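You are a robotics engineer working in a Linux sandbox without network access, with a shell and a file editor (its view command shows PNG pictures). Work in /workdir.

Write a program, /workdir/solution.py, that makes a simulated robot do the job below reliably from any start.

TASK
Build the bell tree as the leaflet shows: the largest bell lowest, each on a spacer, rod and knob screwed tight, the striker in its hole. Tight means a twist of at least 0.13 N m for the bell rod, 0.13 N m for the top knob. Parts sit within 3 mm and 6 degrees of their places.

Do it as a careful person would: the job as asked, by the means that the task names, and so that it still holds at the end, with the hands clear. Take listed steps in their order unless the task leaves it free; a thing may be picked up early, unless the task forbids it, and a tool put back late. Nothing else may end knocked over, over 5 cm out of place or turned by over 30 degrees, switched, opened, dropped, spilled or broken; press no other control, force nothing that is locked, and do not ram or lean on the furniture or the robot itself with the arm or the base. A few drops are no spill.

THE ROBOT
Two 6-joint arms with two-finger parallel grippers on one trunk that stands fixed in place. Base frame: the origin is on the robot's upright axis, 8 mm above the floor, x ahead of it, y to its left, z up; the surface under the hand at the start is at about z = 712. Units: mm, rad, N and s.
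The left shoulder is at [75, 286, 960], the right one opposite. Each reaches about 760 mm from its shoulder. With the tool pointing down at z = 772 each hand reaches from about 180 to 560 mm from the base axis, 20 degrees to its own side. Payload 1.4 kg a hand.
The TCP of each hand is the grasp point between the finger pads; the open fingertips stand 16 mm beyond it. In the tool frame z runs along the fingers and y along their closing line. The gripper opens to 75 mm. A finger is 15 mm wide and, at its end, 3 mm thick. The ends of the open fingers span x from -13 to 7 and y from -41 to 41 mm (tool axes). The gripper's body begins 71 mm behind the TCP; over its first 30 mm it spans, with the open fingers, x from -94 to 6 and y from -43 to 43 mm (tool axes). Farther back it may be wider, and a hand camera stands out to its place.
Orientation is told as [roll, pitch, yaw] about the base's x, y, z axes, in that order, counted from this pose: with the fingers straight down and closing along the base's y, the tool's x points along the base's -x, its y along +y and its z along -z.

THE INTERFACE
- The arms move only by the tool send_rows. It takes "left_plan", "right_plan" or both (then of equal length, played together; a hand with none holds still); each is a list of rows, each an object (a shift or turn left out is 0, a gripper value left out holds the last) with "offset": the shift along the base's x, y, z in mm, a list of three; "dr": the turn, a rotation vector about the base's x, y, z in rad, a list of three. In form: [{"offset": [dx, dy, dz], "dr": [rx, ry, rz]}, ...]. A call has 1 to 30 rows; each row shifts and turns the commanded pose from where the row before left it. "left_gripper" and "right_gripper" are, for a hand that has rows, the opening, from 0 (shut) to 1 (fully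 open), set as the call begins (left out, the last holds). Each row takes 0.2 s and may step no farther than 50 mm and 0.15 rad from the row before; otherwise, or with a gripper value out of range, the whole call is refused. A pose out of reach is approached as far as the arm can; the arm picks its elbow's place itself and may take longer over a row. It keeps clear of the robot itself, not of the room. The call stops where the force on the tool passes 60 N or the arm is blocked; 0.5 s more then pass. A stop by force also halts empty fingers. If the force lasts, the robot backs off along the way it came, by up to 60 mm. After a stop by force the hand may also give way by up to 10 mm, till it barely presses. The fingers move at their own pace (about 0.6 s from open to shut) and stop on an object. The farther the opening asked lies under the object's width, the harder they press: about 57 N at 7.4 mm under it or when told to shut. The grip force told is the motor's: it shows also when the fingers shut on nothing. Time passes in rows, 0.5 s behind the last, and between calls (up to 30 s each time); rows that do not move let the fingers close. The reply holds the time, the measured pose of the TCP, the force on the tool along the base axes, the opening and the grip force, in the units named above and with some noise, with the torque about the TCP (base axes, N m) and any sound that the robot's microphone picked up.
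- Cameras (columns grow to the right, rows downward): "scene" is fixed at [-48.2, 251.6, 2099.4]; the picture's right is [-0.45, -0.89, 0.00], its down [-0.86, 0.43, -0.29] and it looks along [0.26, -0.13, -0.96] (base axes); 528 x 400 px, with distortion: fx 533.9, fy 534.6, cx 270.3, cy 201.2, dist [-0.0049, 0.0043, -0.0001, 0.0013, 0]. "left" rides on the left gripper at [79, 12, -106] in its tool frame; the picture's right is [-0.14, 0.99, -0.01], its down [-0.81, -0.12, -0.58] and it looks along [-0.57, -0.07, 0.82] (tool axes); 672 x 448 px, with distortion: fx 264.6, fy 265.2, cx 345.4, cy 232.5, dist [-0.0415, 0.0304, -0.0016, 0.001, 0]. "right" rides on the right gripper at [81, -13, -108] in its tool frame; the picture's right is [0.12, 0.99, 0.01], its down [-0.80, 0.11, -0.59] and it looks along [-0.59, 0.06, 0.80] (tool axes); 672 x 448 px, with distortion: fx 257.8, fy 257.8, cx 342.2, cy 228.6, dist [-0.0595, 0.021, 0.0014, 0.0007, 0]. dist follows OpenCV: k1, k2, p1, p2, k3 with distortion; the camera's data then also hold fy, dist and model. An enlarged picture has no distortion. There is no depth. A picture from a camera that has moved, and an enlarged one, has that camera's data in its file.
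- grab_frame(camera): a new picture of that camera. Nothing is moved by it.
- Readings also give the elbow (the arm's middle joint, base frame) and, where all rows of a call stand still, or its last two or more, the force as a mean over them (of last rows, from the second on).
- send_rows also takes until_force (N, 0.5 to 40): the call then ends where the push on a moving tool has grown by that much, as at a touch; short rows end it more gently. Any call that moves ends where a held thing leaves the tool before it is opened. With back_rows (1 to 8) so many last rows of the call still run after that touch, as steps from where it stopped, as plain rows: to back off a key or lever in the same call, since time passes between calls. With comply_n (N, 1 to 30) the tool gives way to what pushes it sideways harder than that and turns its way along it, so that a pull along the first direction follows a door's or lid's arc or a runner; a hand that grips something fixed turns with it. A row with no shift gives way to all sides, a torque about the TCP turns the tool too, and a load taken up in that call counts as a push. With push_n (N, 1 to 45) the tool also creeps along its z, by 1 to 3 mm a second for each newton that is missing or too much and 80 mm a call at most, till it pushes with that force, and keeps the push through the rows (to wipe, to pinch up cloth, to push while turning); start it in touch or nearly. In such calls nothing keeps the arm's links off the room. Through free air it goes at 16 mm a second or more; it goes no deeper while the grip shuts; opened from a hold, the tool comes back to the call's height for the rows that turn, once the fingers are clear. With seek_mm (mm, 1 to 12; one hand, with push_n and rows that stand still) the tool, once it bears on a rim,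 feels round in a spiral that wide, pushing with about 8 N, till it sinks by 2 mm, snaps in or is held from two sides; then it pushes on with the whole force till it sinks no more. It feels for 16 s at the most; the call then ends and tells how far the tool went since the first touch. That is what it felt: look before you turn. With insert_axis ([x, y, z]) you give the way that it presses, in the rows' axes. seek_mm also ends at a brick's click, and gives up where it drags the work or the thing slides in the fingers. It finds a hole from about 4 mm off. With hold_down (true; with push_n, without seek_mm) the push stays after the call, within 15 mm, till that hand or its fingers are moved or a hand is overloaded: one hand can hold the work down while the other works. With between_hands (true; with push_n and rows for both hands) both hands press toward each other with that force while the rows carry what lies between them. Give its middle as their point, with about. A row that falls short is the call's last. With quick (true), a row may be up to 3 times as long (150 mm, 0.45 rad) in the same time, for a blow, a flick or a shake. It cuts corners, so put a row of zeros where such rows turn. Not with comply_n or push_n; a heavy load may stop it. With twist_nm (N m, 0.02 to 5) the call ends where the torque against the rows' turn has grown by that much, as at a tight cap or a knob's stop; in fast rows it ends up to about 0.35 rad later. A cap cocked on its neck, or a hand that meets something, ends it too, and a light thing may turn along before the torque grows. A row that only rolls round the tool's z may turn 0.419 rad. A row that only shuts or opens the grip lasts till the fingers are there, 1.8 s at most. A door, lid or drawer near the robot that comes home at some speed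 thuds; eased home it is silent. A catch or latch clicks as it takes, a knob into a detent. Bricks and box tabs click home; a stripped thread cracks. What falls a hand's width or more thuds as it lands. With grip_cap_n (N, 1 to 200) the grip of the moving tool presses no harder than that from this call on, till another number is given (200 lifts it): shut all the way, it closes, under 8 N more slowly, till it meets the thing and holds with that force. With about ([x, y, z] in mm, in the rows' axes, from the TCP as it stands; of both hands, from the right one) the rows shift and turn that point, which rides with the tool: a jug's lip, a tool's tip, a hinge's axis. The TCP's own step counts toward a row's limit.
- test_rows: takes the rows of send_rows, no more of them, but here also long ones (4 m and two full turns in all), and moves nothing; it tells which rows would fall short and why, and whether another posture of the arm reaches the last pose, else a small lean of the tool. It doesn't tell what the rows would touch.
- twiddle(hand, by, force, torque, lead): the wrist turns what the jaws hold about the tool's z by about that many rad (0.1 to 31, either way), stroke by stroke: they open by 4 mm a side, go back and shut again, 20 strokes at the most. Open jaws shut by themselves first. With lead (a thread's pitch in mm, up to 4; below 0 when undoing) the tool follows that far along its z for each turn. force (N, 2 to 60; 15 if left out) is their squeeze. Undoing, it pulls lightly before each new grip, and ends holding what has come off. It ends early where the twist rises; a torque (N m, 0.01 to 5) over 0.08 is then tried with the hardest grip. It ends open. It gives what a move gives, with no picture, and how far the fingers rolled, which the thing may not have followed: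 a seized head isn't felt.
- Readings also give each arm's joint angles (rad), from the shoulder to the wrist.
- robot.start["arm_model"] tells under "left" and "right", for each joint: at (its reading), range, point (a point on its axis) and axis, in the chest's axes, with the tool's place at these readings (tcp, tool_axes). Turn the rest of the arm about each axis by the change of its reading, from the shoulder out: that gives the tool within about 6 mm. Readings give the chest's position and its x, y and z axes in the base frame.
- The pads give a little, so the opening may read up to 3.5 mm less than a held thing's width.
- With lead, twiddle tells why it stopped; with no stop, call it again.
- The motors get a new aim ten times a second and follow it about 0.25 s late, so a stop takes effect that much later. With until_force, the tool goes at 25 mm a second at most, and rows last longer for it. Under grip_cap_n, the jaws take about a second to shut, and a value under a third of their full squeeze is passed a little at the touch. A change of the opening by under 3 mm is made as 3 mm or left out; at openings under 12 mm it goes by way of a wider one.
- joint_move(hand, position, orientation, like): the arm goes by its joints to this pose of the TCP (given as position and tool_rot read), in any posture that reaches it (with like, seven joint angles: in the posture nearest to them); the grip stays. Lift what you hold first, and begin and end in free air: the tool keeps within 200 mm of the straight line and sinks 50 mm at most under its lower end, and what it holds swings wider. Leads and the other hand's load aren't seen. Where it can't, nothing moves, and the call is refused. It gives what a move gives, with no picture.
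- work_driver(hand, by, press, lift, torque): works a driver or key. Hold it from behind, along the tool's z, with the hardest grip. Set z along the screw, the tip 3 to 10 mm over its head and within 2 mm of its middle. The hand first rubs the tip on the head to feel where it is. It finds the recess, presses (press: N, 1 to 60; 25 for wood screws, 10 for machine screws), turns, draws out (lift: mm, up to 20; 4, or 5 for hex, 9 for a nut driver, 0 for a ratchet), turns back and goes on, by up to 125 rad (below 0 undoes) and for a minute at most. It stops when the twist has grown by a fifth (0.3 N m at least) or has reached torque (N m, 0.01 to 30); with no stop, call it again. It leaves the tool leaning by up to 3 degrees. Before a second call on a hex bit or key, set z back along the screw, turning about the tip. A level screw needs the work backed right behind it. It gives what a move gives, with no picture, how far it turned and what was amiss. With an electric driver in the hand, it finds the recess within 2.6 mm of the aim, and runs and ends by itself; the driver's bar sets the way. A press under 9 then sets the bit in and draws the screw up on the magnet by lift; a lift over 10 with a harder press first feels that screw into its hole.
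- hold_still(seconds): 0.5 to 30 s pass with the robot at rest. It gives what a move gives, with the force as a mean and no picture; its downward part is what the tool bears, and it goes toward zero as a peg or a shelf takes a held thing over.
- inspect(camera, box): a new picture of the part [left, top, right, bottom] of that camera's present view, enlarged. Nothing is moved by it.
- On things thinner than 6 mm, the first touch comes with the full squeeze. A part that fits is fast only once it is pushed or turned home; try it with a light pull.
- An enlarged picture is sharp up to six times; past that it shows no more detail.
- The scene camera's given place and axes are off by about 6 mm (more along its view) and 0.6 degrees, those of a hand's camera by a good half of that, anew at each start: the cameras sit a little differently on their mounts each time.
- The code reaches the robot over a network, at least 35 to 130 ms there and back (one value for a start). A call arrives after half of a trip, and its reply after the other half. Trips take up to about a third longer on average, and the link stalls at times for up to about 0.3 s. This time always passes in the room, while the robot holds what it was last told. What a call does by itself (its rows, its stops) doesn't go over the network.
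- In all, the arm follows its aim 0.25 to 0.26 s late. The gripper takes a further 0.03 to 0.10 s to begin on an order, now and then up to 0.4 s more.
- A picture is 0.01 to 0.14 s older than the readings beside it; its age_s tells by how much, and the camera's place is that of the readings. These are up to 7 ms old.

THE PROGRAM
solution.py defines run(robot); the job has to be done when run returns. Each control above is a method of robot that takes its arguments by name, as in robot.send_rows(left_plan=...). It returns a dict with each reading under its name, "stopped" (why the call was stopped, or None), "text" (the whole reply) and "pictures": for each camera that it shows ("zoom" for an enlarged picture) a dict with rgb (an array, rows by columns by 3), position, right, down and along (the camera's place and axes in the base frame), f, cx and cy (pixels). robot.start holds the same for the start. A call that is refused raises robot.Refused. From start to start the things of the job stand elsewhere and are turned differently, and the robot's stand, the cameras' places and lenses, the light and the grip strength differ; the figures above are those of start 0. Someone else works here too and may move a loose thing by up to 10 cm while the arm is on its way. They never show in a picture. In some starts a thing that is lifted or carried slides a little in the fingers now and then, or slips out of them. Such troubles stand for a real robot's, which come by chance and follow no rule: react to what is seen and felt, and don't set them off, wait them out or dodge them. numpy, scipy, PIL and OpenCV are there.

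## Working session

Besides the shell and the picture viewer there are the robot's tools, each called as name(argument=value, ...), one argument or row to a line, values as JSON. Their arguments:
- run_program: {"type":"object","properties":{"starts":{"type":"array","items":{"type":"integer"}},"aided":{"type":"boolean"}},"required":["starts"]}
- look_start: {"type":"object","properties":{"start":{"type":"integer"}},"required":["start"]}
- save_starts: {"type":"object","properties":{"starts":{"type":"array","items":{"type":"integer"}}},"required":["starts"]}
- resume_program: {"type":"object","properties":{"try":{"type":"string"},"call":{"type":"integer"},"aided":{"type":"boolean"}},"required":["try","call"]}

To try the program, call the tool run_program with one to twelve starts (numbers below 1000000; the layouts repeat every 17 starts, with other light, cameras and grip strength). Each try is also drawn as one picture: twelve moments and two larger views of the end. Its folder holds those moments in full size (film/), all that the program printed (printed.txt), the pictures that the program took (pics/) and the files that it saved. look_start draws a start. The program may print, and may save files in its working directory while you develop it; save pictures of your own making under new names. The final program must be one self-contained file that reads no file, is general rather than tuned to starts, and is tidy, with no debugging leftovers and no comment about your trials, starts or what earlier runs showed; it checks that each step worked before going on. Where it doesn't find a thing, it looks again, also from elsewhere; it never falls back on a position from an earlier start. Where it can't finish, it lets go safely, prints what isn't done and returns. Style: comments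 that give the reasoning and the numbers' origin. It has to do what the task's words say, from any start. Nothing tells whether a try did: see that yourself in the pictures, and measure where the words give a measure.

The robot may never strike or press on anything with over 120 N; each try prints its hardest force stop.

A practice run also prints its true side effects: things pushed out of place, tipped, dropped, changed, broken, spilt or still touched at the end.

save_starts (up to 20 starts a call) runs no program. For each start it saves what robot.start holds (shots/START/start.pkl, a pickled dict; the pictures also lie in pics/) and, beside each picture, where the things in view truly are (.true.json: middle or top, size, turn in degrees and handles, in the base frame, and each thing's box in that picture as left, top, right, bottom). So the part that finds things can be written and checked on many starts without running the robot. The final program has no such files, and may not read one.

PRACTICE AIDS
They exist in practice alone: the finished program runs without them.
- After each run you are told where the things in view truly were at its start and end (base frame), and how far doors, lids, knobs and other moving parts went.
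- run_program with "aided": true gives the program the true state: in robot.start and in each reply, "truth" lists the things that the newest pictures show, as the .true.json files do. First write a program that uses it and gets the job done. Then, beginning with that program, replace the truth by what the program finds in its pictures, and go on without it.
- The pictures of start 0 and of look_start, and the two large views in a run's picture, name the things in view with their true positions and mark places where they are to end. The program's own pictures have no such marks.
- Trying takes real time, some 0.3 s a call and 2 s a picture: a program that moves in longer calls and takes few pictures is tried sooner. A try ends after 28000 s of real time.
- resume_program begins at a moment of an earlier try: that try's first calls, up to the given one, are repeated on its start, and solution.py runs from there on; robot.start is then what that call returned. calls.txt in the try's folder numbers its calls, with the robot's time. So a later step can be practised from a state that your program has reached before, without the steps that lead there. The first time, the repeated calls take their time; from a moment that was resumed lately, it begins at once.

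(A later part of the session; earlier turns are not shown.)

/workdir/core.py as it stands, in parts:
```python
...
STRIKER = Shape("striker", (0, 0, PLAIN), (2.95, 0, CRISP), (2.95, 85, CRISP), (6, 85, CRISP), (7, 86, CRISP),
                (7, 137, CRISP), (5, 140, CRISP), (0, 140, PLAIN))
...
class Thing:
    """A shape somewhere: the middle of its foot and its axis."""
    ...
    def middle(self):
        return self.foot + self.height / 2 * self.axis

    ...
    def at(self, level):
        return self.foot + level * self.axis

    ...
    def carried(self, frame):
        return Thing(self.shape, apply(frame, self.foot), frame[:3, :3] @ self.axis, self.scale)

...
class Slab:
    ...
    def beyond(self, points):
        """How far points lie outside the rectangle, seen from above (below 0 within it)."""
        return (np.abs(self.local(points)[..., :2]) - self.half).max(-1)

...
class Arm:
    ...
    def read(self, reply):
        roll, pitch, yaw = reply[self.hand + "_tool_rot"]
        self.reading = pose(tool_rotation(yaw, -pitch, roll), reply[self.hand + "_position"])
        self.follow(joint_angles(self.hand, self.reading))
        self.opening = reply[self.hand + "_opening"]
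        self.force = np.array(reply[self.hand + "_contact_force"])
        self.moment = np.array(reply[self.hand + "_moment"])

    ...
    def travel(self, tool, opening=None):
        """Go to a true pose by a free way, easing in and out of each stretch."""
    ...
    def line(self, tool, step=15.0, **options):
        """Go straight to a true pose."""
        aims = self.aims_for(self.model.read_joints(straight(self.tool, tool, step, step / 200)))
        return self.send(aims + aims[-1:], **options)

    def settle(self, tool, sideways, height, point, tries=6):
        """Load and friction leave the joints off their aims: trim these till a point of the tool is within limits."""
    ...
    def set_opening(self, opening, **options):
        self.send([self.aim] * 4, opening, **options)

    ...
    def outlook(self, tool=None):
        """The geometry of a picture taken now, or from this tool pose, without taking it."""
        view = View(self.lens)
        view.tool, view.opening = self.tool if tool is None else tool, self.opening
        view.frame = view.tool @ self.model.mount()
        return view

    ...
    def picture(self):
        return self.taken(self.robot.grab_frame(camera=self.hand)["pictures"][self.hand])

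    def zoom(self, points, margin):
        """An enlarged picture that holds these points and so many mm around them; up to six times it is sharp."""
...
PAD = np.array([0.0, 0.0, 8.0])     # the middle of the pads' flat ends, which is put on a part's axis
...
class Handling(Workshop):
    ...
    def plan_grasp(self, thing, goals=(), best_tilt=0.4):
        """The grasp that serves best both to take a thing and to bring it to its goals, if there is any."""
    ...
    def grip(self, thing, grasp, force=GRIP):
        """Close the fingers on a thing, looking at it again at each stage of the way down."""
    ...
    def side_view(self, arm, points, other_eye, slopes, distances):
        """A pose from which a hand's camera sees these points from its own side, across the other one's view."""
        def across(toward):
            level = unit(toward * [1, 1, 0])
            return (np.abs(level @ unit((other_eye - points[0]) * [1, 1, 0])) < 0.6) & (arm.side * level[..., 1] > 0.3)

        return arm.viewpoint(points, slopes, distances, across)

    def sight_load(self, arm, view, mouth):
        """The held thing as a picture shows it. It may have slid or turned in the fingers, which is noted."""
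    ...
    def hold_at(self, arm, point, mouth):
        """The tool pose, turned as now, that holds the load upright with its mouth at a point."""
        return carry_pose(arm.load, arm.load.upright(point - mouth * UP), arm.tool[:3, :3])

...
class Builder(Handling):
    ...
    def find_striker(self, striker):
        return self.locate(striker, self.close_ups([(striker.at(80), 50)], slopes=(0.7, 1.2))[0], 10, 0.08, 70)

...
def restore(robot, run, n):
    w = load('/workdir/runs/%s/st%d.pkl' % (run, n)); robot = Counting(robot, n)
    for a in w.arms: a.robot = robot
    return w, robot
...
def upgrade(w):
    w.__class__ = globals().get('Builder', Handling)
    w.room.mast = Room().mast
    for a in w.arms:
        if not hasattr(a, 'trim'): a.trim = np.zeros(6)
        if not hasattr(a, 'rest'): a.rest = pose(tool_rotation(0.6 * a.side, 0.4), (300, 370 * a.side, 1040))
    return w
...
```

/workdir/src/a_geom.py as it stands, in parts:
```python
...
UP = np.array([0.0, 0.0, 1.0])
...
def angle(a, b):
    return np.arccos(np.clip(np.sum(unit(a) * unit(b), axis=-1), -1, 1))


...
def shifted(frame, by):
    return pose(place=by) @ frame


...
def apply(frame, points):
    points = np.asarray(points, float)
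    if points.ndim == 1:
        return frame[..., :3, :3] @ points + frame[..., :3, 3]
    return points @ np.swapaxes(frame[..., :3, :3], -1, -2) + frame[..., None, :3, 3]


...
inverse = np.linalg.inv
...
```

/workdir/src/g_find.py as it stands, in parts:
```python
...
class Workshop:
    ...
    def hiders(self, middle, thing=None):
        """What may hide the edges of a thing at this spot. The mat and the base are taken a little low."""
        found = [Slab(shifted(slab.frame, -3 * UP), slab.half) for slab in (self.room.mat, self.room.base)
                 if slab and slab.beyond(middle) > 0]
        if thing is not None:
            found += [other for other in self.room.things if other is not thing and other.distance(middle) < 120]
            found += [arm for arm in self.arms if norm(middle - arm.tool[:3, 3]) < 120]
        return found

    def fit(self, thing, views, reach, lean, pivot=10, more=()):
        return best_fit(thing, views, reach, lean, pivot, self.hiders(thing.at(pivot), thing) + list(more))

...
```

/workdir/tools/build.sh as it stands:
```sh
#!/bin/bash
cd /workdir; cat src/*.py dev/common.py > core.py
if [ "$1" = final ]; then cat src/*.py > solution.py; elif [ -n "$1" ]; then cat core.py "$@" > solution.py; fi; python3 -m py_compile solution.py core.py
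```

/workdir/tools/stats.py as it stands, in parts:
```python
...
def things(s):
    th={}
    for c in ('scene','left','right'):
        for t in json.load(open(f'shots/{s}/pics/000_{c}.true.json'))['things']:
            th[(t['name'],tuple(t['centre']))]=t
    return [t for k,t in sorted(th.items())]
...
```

View /workdir/my/a.png

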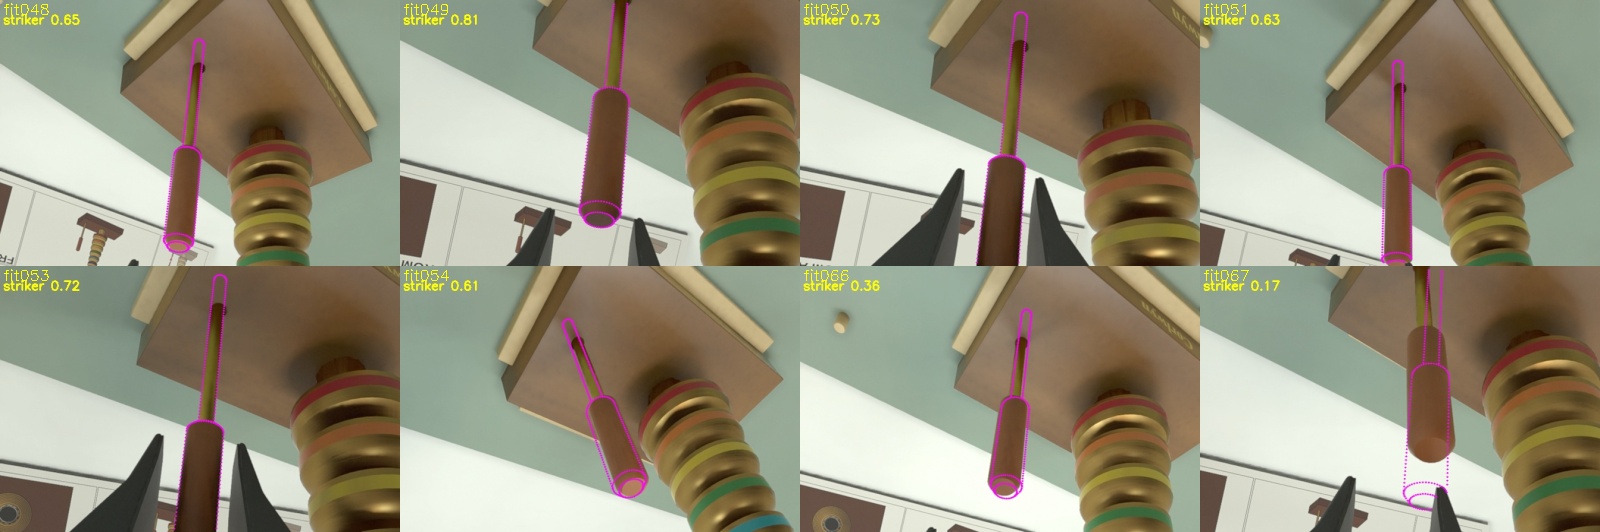

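```bash
cd /workdir && python3 - <<'E'
p='src/g_find.py'; s=open(p).read()
s=s.replace("if slab and slab.beyond(middle) > 0]","if slab and (slab.beyond(middle) > 0 or middle[2] > slab.top + 25)]")
open(p,'w').write(s)
E
cat > dev/e9.py <<'E'
def run(robot):
    w,robot=restore(robot,'029_start71',778); upgrade(w)
    def tr(): return [(t.get('middle'),t.get('size')) for t in robot.truth if 'striker' in str(t.get('name',t))][:1]
    s=w.tree.pop()
    for trial in range(4):
        g=w.plan_grasp(s); arm=w.grip(s,g); w.room.things.remove(s)
        if trial==0: print([t for t in robot.truth if 'striker' in str(t)])
        load=s.carried(inverse(arm.tool)); arm.load=Thing(STRIKER,load.foot*[1,0,1],load.axis*[1,0,1],w.scale)
        post = w.side_view(arm.other, w.hole.top + np.outer([0, 60], UP), arm.outlook().place, (0.8, 1.3), (280, 420))
        arm.other.travel(post)
        z=apply(arm.tool,arm.load.foot)[2]
        h=w.fit(w.hole,[arm.zoom(w.hole.top,15)],6,.004,1,[arm.load.carried(arm.tool)])
        bottom=apply(arm.tool,arm.load.at(10))-10*UP+(1.5,0,1.5,0)[trial]*UP
        for k in range(5):
            tool=w.hold_at(arm,bottom,0); arm.line(tool,3); arm.settle(tool,.5,1.2,PAD)
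            held=arm.load.carried(arm.tool); print(' model',np.degrees(held.axis[:2]),held.foot-bottom,end='')
            for camera in (arm.other,arm):
                h=w.sight_load(arm,camera.zoom([held.at(20),held.at(95)],12),60); print(camera.hand[0],h and ('%.2f'%h.match,np.degrees(h.axis[:2])),end='')
            print(tr())
            if angle(arm.load.carried(arm.tool).axis,UP)<.01: break
        s=arm.load.carried(arm.tool); arm.load=None
        arm.set_opening(arm.opening+10); arm.picture(); print('open',tr(),np.degrees(load.carried(arm.tool).axis[:2]))
        robot.hold_still(seconds=3); arm.picture(); print('3s',tr())
        arm.line(shifted(arm.tool,70*UP),10); w.room.things.append(s); w.find_striker(s); print(tr())
        robot.hold_still(seconds=20); arm.picture(); print('20s',tr())
E
tools/build.sh dev/e9.py
```

```text
(no output)
```

resume_program(
  try="029_start71",
  call=778,
  aided=true,
)

```text
start 71: the program ran to its end; ended at 2061 s after 182 calls; force stops 0; side effects: none; picture: runs/030_start71/film.png
truly, at the start (base frame, mm): wooden spacer middle [235.0, -64.0, 751.0], turned 19.0 degrees; red banded bell middle [389.0, 445.0, 747.0], turned -129.0 degrees; wooden spacer middle [441.0, -358.0, 751.0], turned -137.0 degrees; orange banded bell middle [248.0, 138.0, 750.0], turned -137.0 degrees; wooden spacer middle [509.0, -231.0, 751.0], turned -162.0 degrees; yellow banded bell middle [573.0, 430.0, 744.0], turned 83.0 degrees; wooden spacer middle [571.0, -168.0, 734.0], turned -86.0 degrees; green banded bell middle [344.0, -35.0, 750.0], turned -90.0 degrees; wooden spacer middle [454.0, -133.0, 751.0], turned 66.0 degrees; teal banded bell middle [416.0, 122.0, 750.0], turned 122.0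 degrees; wooden spacer middle [295.0, -124.0, 751.0], turned 77.0 degrees; blue banded bell middle [394.0, 387.0, 750.0], turned -93.0 degrees; wooden spacer middle [235.0, -137.0, 751.0], turned 61.0 degrees; purple banded bell middle [579.0, 160.0, 742.0], turned -167.0 degrees; bell striker middle [486.0, -298.0, 810.0], turned -93.0 degrees; bell rod middle [493.0, -185.0, 841.0], turned -12.0 degrees
truly, at the end (base frame, mm): red banded bell middle [442.0, 6.0, 801.0], turned 154.0 degrees; orange banded bell middle [442.0, 6.0, 825.0], turned -90.0 degrees; yellow banded bell middle [442.0, 6.0, 849.0], turned 23.0 degrees; wooden spacer middle [442.0, 7.0, 940.0], turned 7.0 degrees; green banded bell middle [442.0, 5.0, 872.0], turned -92.0 degrees; teal banded bell middle [442.0, 7.0, 896.0], turned 139.0 degrees; blue banded bell middle [443.0, 6.0, 920.0], turned -153.0 degrees; purple banded bell middle [443.0, 7.0, 944.0], turned 156.0 degrees; bell striker middle [436.0, -63.0, 814.0], turned -78.0 degrees; bell rod middle [443.0, 6.0, 865.0], turned -19.0 degrees; top knob middle [443.0, 6.0, 966.0], turned 21.0 degrees; bell tree base middle [442.0, -4.0, 758.0], turned -93.0 degrees; bell tree work board middle [392.0, 8.0, 745.0], turned -93.0 degrees; bell tree leaflet middle [753.0, -25.0, 852.0], turned -82.0 degrees
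.3, 747.2] 6.1 right merit 3.4 tilt 35 open 26
  look True strike 0.69 [438.2, -64.0, 748.4] 5.7 f11
 model [ 0.08 -0.17] [ 0.02  0.6  -0.23]l ('0.83', array([ 0.4, -0.8]))r ('0.79', array([ 0.6, -2.3]))[(None, [14.0, 14.0, 139.0])]
 model [ 0.23 -0.3 ] [0.07 0.3  0.99]l ('0.84', array([1.44, 0.77]))r ('0.77', array([ 0.27, -0.61]))[(None, [14.0, 14.0, 139.0])]
 model [ 0.09 -0.19] [0.05 0.76 1.14]l ('0.84', array([1.31, 1.19]))r ('0.78', array([ 0.11, -0.18]))[(None, [14.0, 14.0, 139.0])]
open [(None, [14.0, 14.0, 139.0])] [-0.97  3.63]
3s [(None, [14.0, 14.0, 139.0])]
#855 striker True strike 0.74 [438.5, -64.4, 748.2] 4.5 f20
[(None, [14.0, 14.0, 139.0])]
20s [(None, [14.0, 14.0, 139.0])]
#857 grip strike 0.74 [438.5, -64.4, 748.2] 4.5 right merit 3.5 tilt 35 open 26
  look True strike 0.66 [438.7, -64.3, 747.6] 4.7 f21
 model [ 0.1  -0.14] [-0.36  0.29 -0.69]l ('0.85', array([-1.71,  0.69]))r ('0.76', array([ 0.08, -2.34]))[(None, [14.0, 14.0, 139.0])]
 model [ 0.06 -0.02] [0.21 0.33 0.44]l ('0.85', array([-1.5 ,  2.52]))r ('0.78', array([-0.12, -0.64]))[(None, [14.0, 14.0, 139.0])]
 model [-0.29 -0.28] [0.67 0.25 0.47]l ('0.85', array([-1.57,  2.79]))r ('0.77', array([-0.34, -0.45]))[(None, [14.0, 14.0, 139.0])]
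open [(None, [14.0, 14.0, 139.0])] [-0.19  3.28]
3s [(None, [14.0, 14.0, 139.0])]
#893 striker True strike 0.71 [439.3, -65.2, 747.2] 4.4 f30
[(None, [14.0, 14.0, 139.0])]
20s [(None, [14.0, 14.0, 139.0])]
#895 grip strike 0.71 [439.3, -65.2, 747.2] 4.4 right merit 3.5 tilt 35 open 26
  look True strike 0.68 [440.7, -64.9, 748.3] 3.8 f31
  look True strike 0.69 [440.6, -64.7, 746.4] 5.3 f32
 model [0.04 0.04] [-0.45  0.09 -0.07]l ('0.82', array([-2.48,  1.28]))r ('0.77', array([ 0.46, -3.37]))[(None, [14.0, 14.0, 139.0])]
 model [-0.17  0.05] [0.65 0.75 1.91]l ('0.82', array([-1.8 ,  3.66]))r ('0.74', array([-0.09, -1.34]))[(None, [14.0, 14.0, 139.0])]
 model [-0.07 -0.6 ] [0.4  2.54 2.28]l ('0.81', array([0.76, 3.51]))r ('0.74', array([ 0.19, -1.69]))[(None, [14.0, 14.0, 139.0])]
 model [-0.19 -0.  ] [0.6  0.49 2.8 ]l ('0.81', array([0.64, 4.08]))r ('0.76', array([-0.05, -1.65]))[(None, [14.0, 14.0, 139.0])]
 model [-0.22  0.01] [ 1.11 -0.    3.31]l ('0.82', array([0.66, 4.08]))r ('0.76', array([-0.1 , -2.05]))[(None, [14.0, 14.0, 139.0])]
open [(None, [14.0, 14.0, 139.0])] [-0.2  10.71]
3s [(None, [14.0, 14.0, 139.0])]
#958 striker True strike 0.67 [441.1, -64.2, 747.8] 5.6 f44
[(None, [14.0, 14.0, 139.0])]
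20s [(None, [14.0, 14.0, 139.0])]
```

```bash
cd /workdir; head -24 runs/030_start71/printed.txt | cut -c1-250
```

```text
#778 grip strike 0.65 [439.7, -61.9, 747.3] 4.3 right merit 3.9 tilt 25 open 26
[{'name': 'bell striker', 'centre': [438.0, -74.0, 814.0], 'size': [14.0, 14.0, 139.0], 'yaw': -70.0, 'tilt': 4, 'foot_top_z': [744.0, 884.0]}]
 model [0.08 0.16] [-0.62  0.26  1.64]l ('0.88', array([-0.87,  0.01]))r ('0.85', array([-0.44, -0.45]))[(None, [14.0, 14.0, 139.0])]
 model [-0.08 -0.08] [0.25 0.57 0.04]l ('0.87', array([-0.78,  0.7 ]))r ('0.84', array([-0.55, -0.35]))[(None, [14.0, 14.0, 139.0])]
 model [-0.19 -0.24] [0.32 0.53 0.38]l ('0.87', array([-0.42,  0.87]))r ('0.82', array([ 0.01, -0.08]))[(None, [14.0, 14.0, 139.0])]
open [(None, [14.0, 14.0, 139.0])] [0.9  0.63]
3s [(None, [14.0, 14.0, 139.0])]
#816 striker True strike 0.71 [438.5, -64.3, 747.2] 6.1 f10
[(None, [14.0, 14.0, 139.0])]
20s [(None, [14.0, 14.0, 139.0])]
#818 grip strike 0.71 [438.5, -64.3, 747.2] 6.1 right merit 3.4 tilt 35 open 26
  look True strike 0.69 [438.2, -64.0, 748.4] 5.7 f11
 model [ 0.08 -0.17] [ 0.02  0.6  -0.23]l ('0.83', array([ 0.4, -0.8]))r ('0.79', array([ 0.6, -2.3]))[(None, [14.0, 14.0, 139.0])]
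 model [ 0.23 -0.3 ] [0.07 0.3  0.99]l ('0.84', array([1.44, 0.77]))r ('0.77', array([ 0.27, -0.61]))[(None, [14.0, 14.0, 139.0])]
 model [ 0.09 -0.19] [0.05 0.76 1.14]l ('0.84', array([1.31, 1.19]))r ('0.78', array([ 0.11, -0.18]))[(None, [14.0, 14.0, 139.0])]
open [(None, [14.0, 14.0, 139.0])] [-0.97  3.63]
3s [(None, [14.0, 14.0, 139.0])]
#855 striker True strike 0.74 [438.5, -64.4, 748.2] 4.5 f20
[(None, [14.0, 14.0, 139.0])]
20s [(None, [14.0, 14.0, 139.0])]
#857 grip strike 0.74 [438.5, -64.4, 748.2] 4.5 right merit 3.5 tilt 35 open 26
  look True strike 0.66 [438.7, -64.3, 747.6] 4.7 f21
 model [ 0.1  -0.14] [-0.36  0.29 -0.69]l ('0.85', array([-1.71,  0.69]))r ('0.76', array([ 0.08, -2.34]))[(None, [14.0, 14.0, 139.0])]
 model [ 0.06 -0.02] [0.21 0.33 0.44]l ('0.85', array([-1.5 ,  2.52]))r ('0.78', array([-0.12, -0.64]))[(None, [14.0, 14.0, 139.0])]
```

```bash
cd /workdir && wc -l src/*.py dev/*.py && cat tools/build.sh
```

```text
   162 src/a_geom.py
    77 src/b_view.py
   207 src/c_calib.py
   335 src/d_shape.py
   159 src/e_survey.py
   279 src/f_arm.py
   236 src/g_find.py
   288 src/h_hands.py
   248 src/i_build.py
    78 dev/common.py
     7 dev/e1.py
    11 dev/e2.py
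    24 dev/e3.py
    21 dev/e4.py
    20 dev/e5.py
     7 dev/e6.py
    18 dev/e7.py
    11 dev/e8.py
    25 dev/e9.py
     8 dev/full.py
  2221 total
#!/bin/bash
cd /workdir; cat src/*.py dev/common.py > core.py
if [ "$1" = final ]; then cat src/*.py > solution.py; elif [ -n "$1" ]; then cat core.py "$@" > solution.py; fi; python3 -m py_compile solution.py core.py
```

```bash
cd /workdir && cat src/i_build.py && cat dev/e9.py && cat dev/full.py
```

```text
# ---------------------------------------------------------- building the tree

PITCH = 1.25            # of both threads (M8)
TIGHT = 0.22            # N m as read: the 0.13 asked for, and twice the scatter of the reading on top
BELL_MOUTH = 14.5       # a bell's bore begins this high above its rim; there it rests on its spacer
ROD_FOOT = 22.0         # the height of the rod's foot, on which the first spacer rests
HOLE_DEPTH = 20.0
NUT_START = 1.8         # a nut that is on its thread sinks 3.5 mm before any turn; half of that tells that it is on
FINGER_DEPTH = 66.0     # from the pads to the gripper's body
SWING = np.linspace(-1.3, 1.3, 53)      # angles through which a hand may swing round a thread


class Builder(Handling):
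    """The steps of the leaflet. Each may be called again after a trouble, and goes on from how things are then."""

    second_try = False

    def take_posts(self):
        """From now on a resting hand has the whole tree in view."""
        points = self.stud.foot + np.outer([0, 230], UP)
        for arm in self.arms:
            self.park(self.use(arm))
            posts = (self.side_view(arm, points, ARM_FOOT[arm.other.hand], (1.0, 1.4), (far - 60, far))
                     for far in range(560, 380, -20))
            arm.rest = next((post for post in posts if post is not None), arm.rest)

    def mounted(self, thing):
        self.tree.append(thing)
        self.room.things.append(thing)

    def is_there(self, thing, views):
        return bool(views) and self.fit(thing, views, 6, 0.03).match > FAIR_MATCH

    def confirm(self, thing, arm):
        """Check that a picture shows a part at its place; if the first doesn't, it is looked at from elsewhere."""
        if not (self.is_there(thing, [arm.zoom(thing.at(10), 35)]) or self.is_there(thing, self.side_views(thing))):
            raise Trouble(f"the {thing.shape.name} is not seen at its place")

    def side_views(self, thing):
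        return self.close_ups([(thing.at(10), 20)], slopes=(0.9, 1.35))[0]

    # Screwing. The wrist cannot point straight down out here, so the tilted hand swings round the thread's axis.

    def free_swing(self, arm, tool, centre, opening):
        """The angles between which a hand is free to swing from this pose round an upright through `centre`."""
        joints, room = arm.reachable(np.array([turned(tool, a * UP, centre) for a in SWING]))
        blocked = (room < 0.1) | (arm.elbow_room(joints, opening, self.tree + [self.stud]) < 2.5)
        return (SWING[blocked & (SWING < 0.01)].max(initial=SWING[0]) + 0.05,
                SWING[blocked & (SWING > -0.01)].min(initial=SWING[-1]) - 0.05)

    def stroke(self, arm, tool, centre, start, end, opening, **options):
        """Set the fingers, then swing. Gives the twist that is read against a clockwise turn."""
        angles = np.r_[[start] * 3, np.linspace(start, end, int(abs(end - start) / 0.138) + 2)[1:], end]
        arm.send(arm.aims_for(arm.model.read_joints(np.array([turned(tool, a * UP, centre) for a in angles]))), opening, **options)
        return (arm.moment + np.cross(arm.tool[:3, 3] - centre, arm.force) / 1000)[2]

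    def run_down(self, arm, tool, centre, opening, travel, twist, grip):
        """Screw a nut down by so many mm, stroke by stroke, or till the twist is reached, which is told. The thread
        hardly locks, so the fingers always open before the hand turns back; they end open."""
        low, high = self.free_swing(arm, tool, centre, opening)
        if high - low < 0.25:
            raise OutOfReach("the hand has no room to turn")
        arm.load, arm.trim, start, friction = None, np.zeros(6), 0.0, 0.0
        while travel > 0:
            # If the twist is still missing near the end, the pads are slipping: the last strokes grip harder.
            felt = self.stroke(arm, tool, centre, start, low, 0, grip_cap_n=grip if travel > 1 else HARDEST_GRIP)
            advance = self.scale * PITCH * (start - low) / (2 * np.pi)
            tool, travel, start = shifted(tool, -advance * UP), travel - advance, high
            if felt - friction > twist:
                # The reading includes the joints' friction; the stroke's end with open fingers tells that alone.
                self.stroke(arm, tool, centre, low, low + 0.25, opening)
                friction = self.stroke(arm, tool, centre, low + 0.25, low, opening)
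                if felt - friction > twist:
                    return True
            self.stroke(arm, tool, centre, low, high, opening)
        return False

    def screw_on(self, shape, target, seat, best_tilt, spare, twist, grip):
        """Set a nut on its thread and screw it down to its seat and so much more, or till the twist is reached."""
        arm = self.fetch(shape, target, seat, best_tilt)
        self.insert(arm, target, 0, NUT_START)
        centre, opening = apply(arm.tool, arm.load.foot), arm.load.width() + 13
        travel = (target.top - seat)[2] - 2 * NUT_START + spare
        try:
            return self.run_down(arm, self.hold_at(arm, centre - UP, 0), centre, opening, travel, twist, grip)
        finally:
            self.mounted(Thing(shape, seat, UP, self.scale))
            self.leave_nut(arm, opening)

    def leave_nut(self, arm, opening):
        """Rise, and where the rod is still between the fingers, draw back from it."""
        self.let_go(arm, APPROACH, opening)
        arm.line(shifted(arm.tool, self.step_back(arm.tool)))

    def step_back(self, tool):
        return -40 * unit(tool[:3, 2] * [1, 1, 0]) * (tool[2, 3] < self.tree[0].top[2])

    def tighten(self, nut, level, tilts):
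        """Take hold of a nut that is on its thread, at this height on it, and screw it tight."""
        opening, choices = 2 * nut.radius + 12, []
        for arm, tilt, aside in itertools.product(self.arms, np.radians(tilts), (0, -0.4, 0.4, -0.8, 0.8)):
            rotation = tool_rotation(np.arctan2(*(nut.foot - ARM_FOOT[arm.hand])[1::-1]) + aside, tilt)
            tool = pose(rotation, nut.at(level) - rotation @ PAD)
            low, high = self.free_swing(arm, tool, nut.foot, opening)
            choices.append((min(-low, 0.6) + min(high, 0.3) - 0.2 * abs(aside), arm, tool))
        room, arm, tool = max(choices, key=lambda choice: choice[0])
        if room < 0.1:
            raise Trouble(f"no hand has room to tighten the {nut.shape.name}")
        above = shifted(tool, APPROACH * UP)
        self.use(arm).travel(shifted(above, self.step_back(above)), opening)
        try:
            arm.line(above)
            seen = self.fit(nut, [arm.zoom([nut.foot, nut.at(30)], 20)], 8, 0.004)
            if seen.match < FAIR_MATCH:
                raise Lost(nut, "is not on its thread")
            arm.line(shifted(tool, seen.foot - nut.foot), 8)
            seen = self.fit(seen, [arm.zoom([nut.foot, nut.at(30)], 20)], 5, 0.004)
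            tool = shifted(tool, seen.foot - nut.foot)
            arm.settle(tool, 1.2, 1.5, PAD)
            if not self.run_down(arm, tool, seen.foot, opening, max((seen.foot - nut.foot)[2], 0) + 3, TIGHT, GRIP):
                raise Trouble(f"the {nut.shape.name} does not come tight")
        finally:
            self.leave_nut(arm, opening)

    # The steps.

    def mount_rod(self):
        if not self.tree:
            self.screw_on(ROD, self.stud, self.stud.foot, SIDE_ON + 0.05, 0.5, 0.12, HARDEST_GRIP)
        # The pads slip on the thin shaft at about the twist asked for, so the foot is gripped for the last bit.
        self.tighten(self.tree[0], 20, (60, 65))

    def thread_on(self, shape):
        rod, below = self.tree[0], self.tree[-1]
        mouth = self.scale * BELL_MOUTH * (shape in BELLS)
        ring = Thing(shape, (rod.at(self.scale * ROD_FOOT) if below is rod else below.top) - mouth * UP, UP, self.scale)
        # One that slipped out of the fingers over the rod may have found its place by itself.
        if not (self.second_try and self.holding() is None and self.is_there(ring, self.side_views(ring))):
            deepest = max(ring.foot, rod.top - 100 * UP, key=lambda point: point[2])
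            # The more the hand is tilted, the farther the rod's tip can pass between the fingers.
            arm = self.fetch(shape, rod, deepest, np.interp((rod.top - ring.foot)[2], (80, 130), (0.5, 0.85)))
            top = self.insert(arm, rod, mouth, 5)
            tilt = min(angle(arm.load.axis, -UP), SIDE_ON)
            way_down = FINGER_DEPTH / np.cos(tilt) - 8 + (PAD - arm.load.foot) @ arm.load.axis
            with contextlib.suppress(OutOfReach):
                arm.line(self.hold_at(arm, top - min(way_down, (rod.top - deepest)[2]) * UP, 0), 10)
            self.let_go(arm, top[2] + 30 - apply(arm.tool, PAD)[2])
            self.confirm(ring, arm.other)
        self.mounted(ring)

    def mount_knob(self):
        fresh = self.tree[-1].shape is not KNOB
        if not (fresh and self.screw_on(KNOB, self.tree[0], self.tree[-1].top, 0.55, 3.5, TIGHT, GRIP)):
            self.tighten(self.tree[-1], 12, (25, 35, 45, 55))
        self.confirm(self.tree[-1], max(self.arms, key=lambda arm: norm(arm.tool[:3, 3] - self.tree[-1].foot)))

    def seat_striker(self):
        striker = Thing(STRIKER, self.hole.top - self.scale * HOLE_DEPTH * UP, UP, self.scale)
        if not (self.second_try and self.holding() is None and self.find_striker(striker)):
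            for loose in self.room.things:
                if loose.shape is STRIKER:
                    self.find_striker(loose)
            arm = self.fetch(STRIKER, self.hole, striker.foot, 0.5)
            post = self.side_view(arm.other, self.hole.top + np.outer([0, 45], UP), arm.outlook().place, (0.6, 1.15), (280, 420))
            if post is not None:
                arm.other.travel(post)
            top = self.insert(arm, self.hole, 0, 4, 0.4, (0.35, 0.6))
            self.bring(arm, top - (HOLE_DEPTH - 7) * UP, 0, 0.8)
            arm.line(self.hold_at(arm, top - (HOLE_DEPTH + 4) * UP, 0), 3)
            self.let_go(arm, 70)
            self.room.things.append(striker)
            if not self.find_striker(striker):
                raise Lost(striker, "is not seen in its hole")
            self.room.things.remove(striker)
        self.mounted(striker)

    def find_striker(self, striker):
        return self.locate(striker, self.close_ups([(striker.at(80), 50)], slopes=(0.7, 1.2))[0], 10, 0.08, 70)

    def straighten_striker(self):
        """Its hole lets it lean by 5 degrees; set within 2 degrees of upright it stands on its flat end."""
        striker = self.tree[-1]
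        for _ in range(6):
            if angle(striker.axis, UP) < np.radians(2):
                return
            grasp = self.plan_grasp(striker)
            if grasp is None:
                break
            arm = self.grip(striker, grasp, 6)      # lightly, so that it turns between the pads
            tool = shifted(arm.tool, (UP - striker.axis) * [1, 1, 0] * (apply(arm.tool, PAD) - striker.foot)[2])
            arm.line(tool, 2)
            arm.settle(tool, 0.8, 4, PAD)
            self.let_go(arm, 70)
            self.find_striker(striker)
        raise Trouble("the striker leans in its hole")

    def steps(self):
        rings = [(f"the {name}", functools.partial(self.thread_on, shape))
                 for bell in BELLS for name, shape in ((f"{bell.name}'s spacer", SPACER), (bell.name, bell))]
        return [("the rod", self.mount_rod), *rings, ("the knob", self.mount_knob), ("the striker", self.seat_striker),
                ("setting the striker upright", self.straighten_striker)]

    def empty_hands(self):
        """Put down what a hand holds, and take both hands out of the way."""
        for arm in self.arms:
            if arm.clearance(arm.joints)[0] < 5:
                with contextlib.suppress(OutOfReach):
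                    arm.line(shifted(arm.tool, APPROACH * UP), 10)
            if arm.load is not None:
                self.put_down(arm, *self.better_place(arm))
        for arm in sorted(self.arms, key=lambda arm: arm.side * arm.tool[1, 3]):
            self.park(arm)

    def attempt(self, step, tries=6):
        """After a trouble the hands are emptied, the table is looked over afresh, and the step is tried again."""
        for count in range(1, tries + 1):
            try:
                self.second_try = count > 1
                if self.second_try:
                    self.empty_hands()
                    self.survey_again()
                return step()
            except Trouble as trouble:
                if count == tries:
                    raise
                print(f"Trying again: {trouble}.")
                if isinstance(trouble, Lost):
                    self.forget(trouble.thing)


def run(robot):
    builder = Builder(robot)
    steps = builder.steps()
    try:
        builder.first_survey()
        builder.take_posts()
        while steps:
            builder.attempt(steps[0][1])
            del steps[0]
        print("The bell tree is built: rod and knob are tight, and the striker stands in its hole.")
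    except (Trouble, robot.Refused) as trouble:
        print(f"Giving up: {trouble}. Not done: {', '.join(name for name, _ in steps)}.")
    try:
        builder.empty_hands()
    except (Trouble, robot.Refused) as trouble:
        print(f"The hands could not be cleared: {trouble}.")
def run(robot):
    w,robot=restore(robot,'029_start71',778); upgrade(w)
    def tr(): return [(t.get('middle'),t.get('size')) for t in robot.truth if 'striker' in str(t.get('name',t))][:1]
    s=w.tree.pop()
    for trial in range(4):
        g=w.plan_grasp(s); arm=w.grip(s,g); w.room.things.remove(s)
        if trial==0: print([t for t in robot.truth if 'striker' in str(t)])
        load=s.carried(inverse(arm.tool)); arm.load=Thing(STRIKER,load.foot*[1,0,1],load.axis*[1,0,1],w.scale)
        post = w.side_view(arm.other, w.hole.top + np.outer([0, 60], UP), arm.outlook().place, (0.8, 1.3), (280, 420))
        arm.other.travel(post)
        z=apply(arm.tool,arm.load.foot)[2]
        h=w.fit(w.hole,[arm.zoom(w.hole.top,15)],6,.004,1,[arm.load.carried(arm.tool)])
        bottom=apply(arm.tool,arm.load.at(10))-10*UP+(1.5,0,1.5,0)[trial]*UP
        for k in range(5):
            tool=w.hold_at(arm,bottom,0); arm.line(tool,3); arm.settle(tool,.5,1.2,PAD)
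            held=arm.load.carried(arm.tool); print(' model',np.degrees(held.axis[:2]),held.foot-bottom,end='')
            for camera in (arm.other,arm):
                h=w.sight_load(arm,camera.zoom([held.at(20),held.at(95)],12),60); print(camera.hand[0],h and ('%.2f'%h.match,np.degrees(h.axis[:2])),end='')
            print(tr())
            if angle(arm.load.carried(arm.tool).axis,UP)<.01: break
        s=arm.load.carried(arm.tool); arm.load=None
        arm.set_opening(arm.opening+10); arm.picture(); print('open',tr(),np.degrees(load.carried(arm.tool).axis[:2]))
        robot.hold_still(seconds=3); arm.picture(); print('3s',tr())
        arm.line(shifted(arm.tool,70*UP),10); w.room.things.append(s); w.find_striker(s); print(tr())
        robot.hold_still(seconds=20); arm.picture(); print('20s',tr())
_run=run
_wrap(Builder,'attempt',lambda r,w,*a,**k: keep(w))
_wrap(Builder,'take_posts',lambda r,w: (print('scale %.3f'%w.scale,[show(t) for t in w.room.things],len(w.room.unknown)),keep(w)))
def run(robot):
    try: _run(Counting(robot))
    except Exception:
        import traceback; print(traceback.format_exc())
    finally: print(' '*2500)
```

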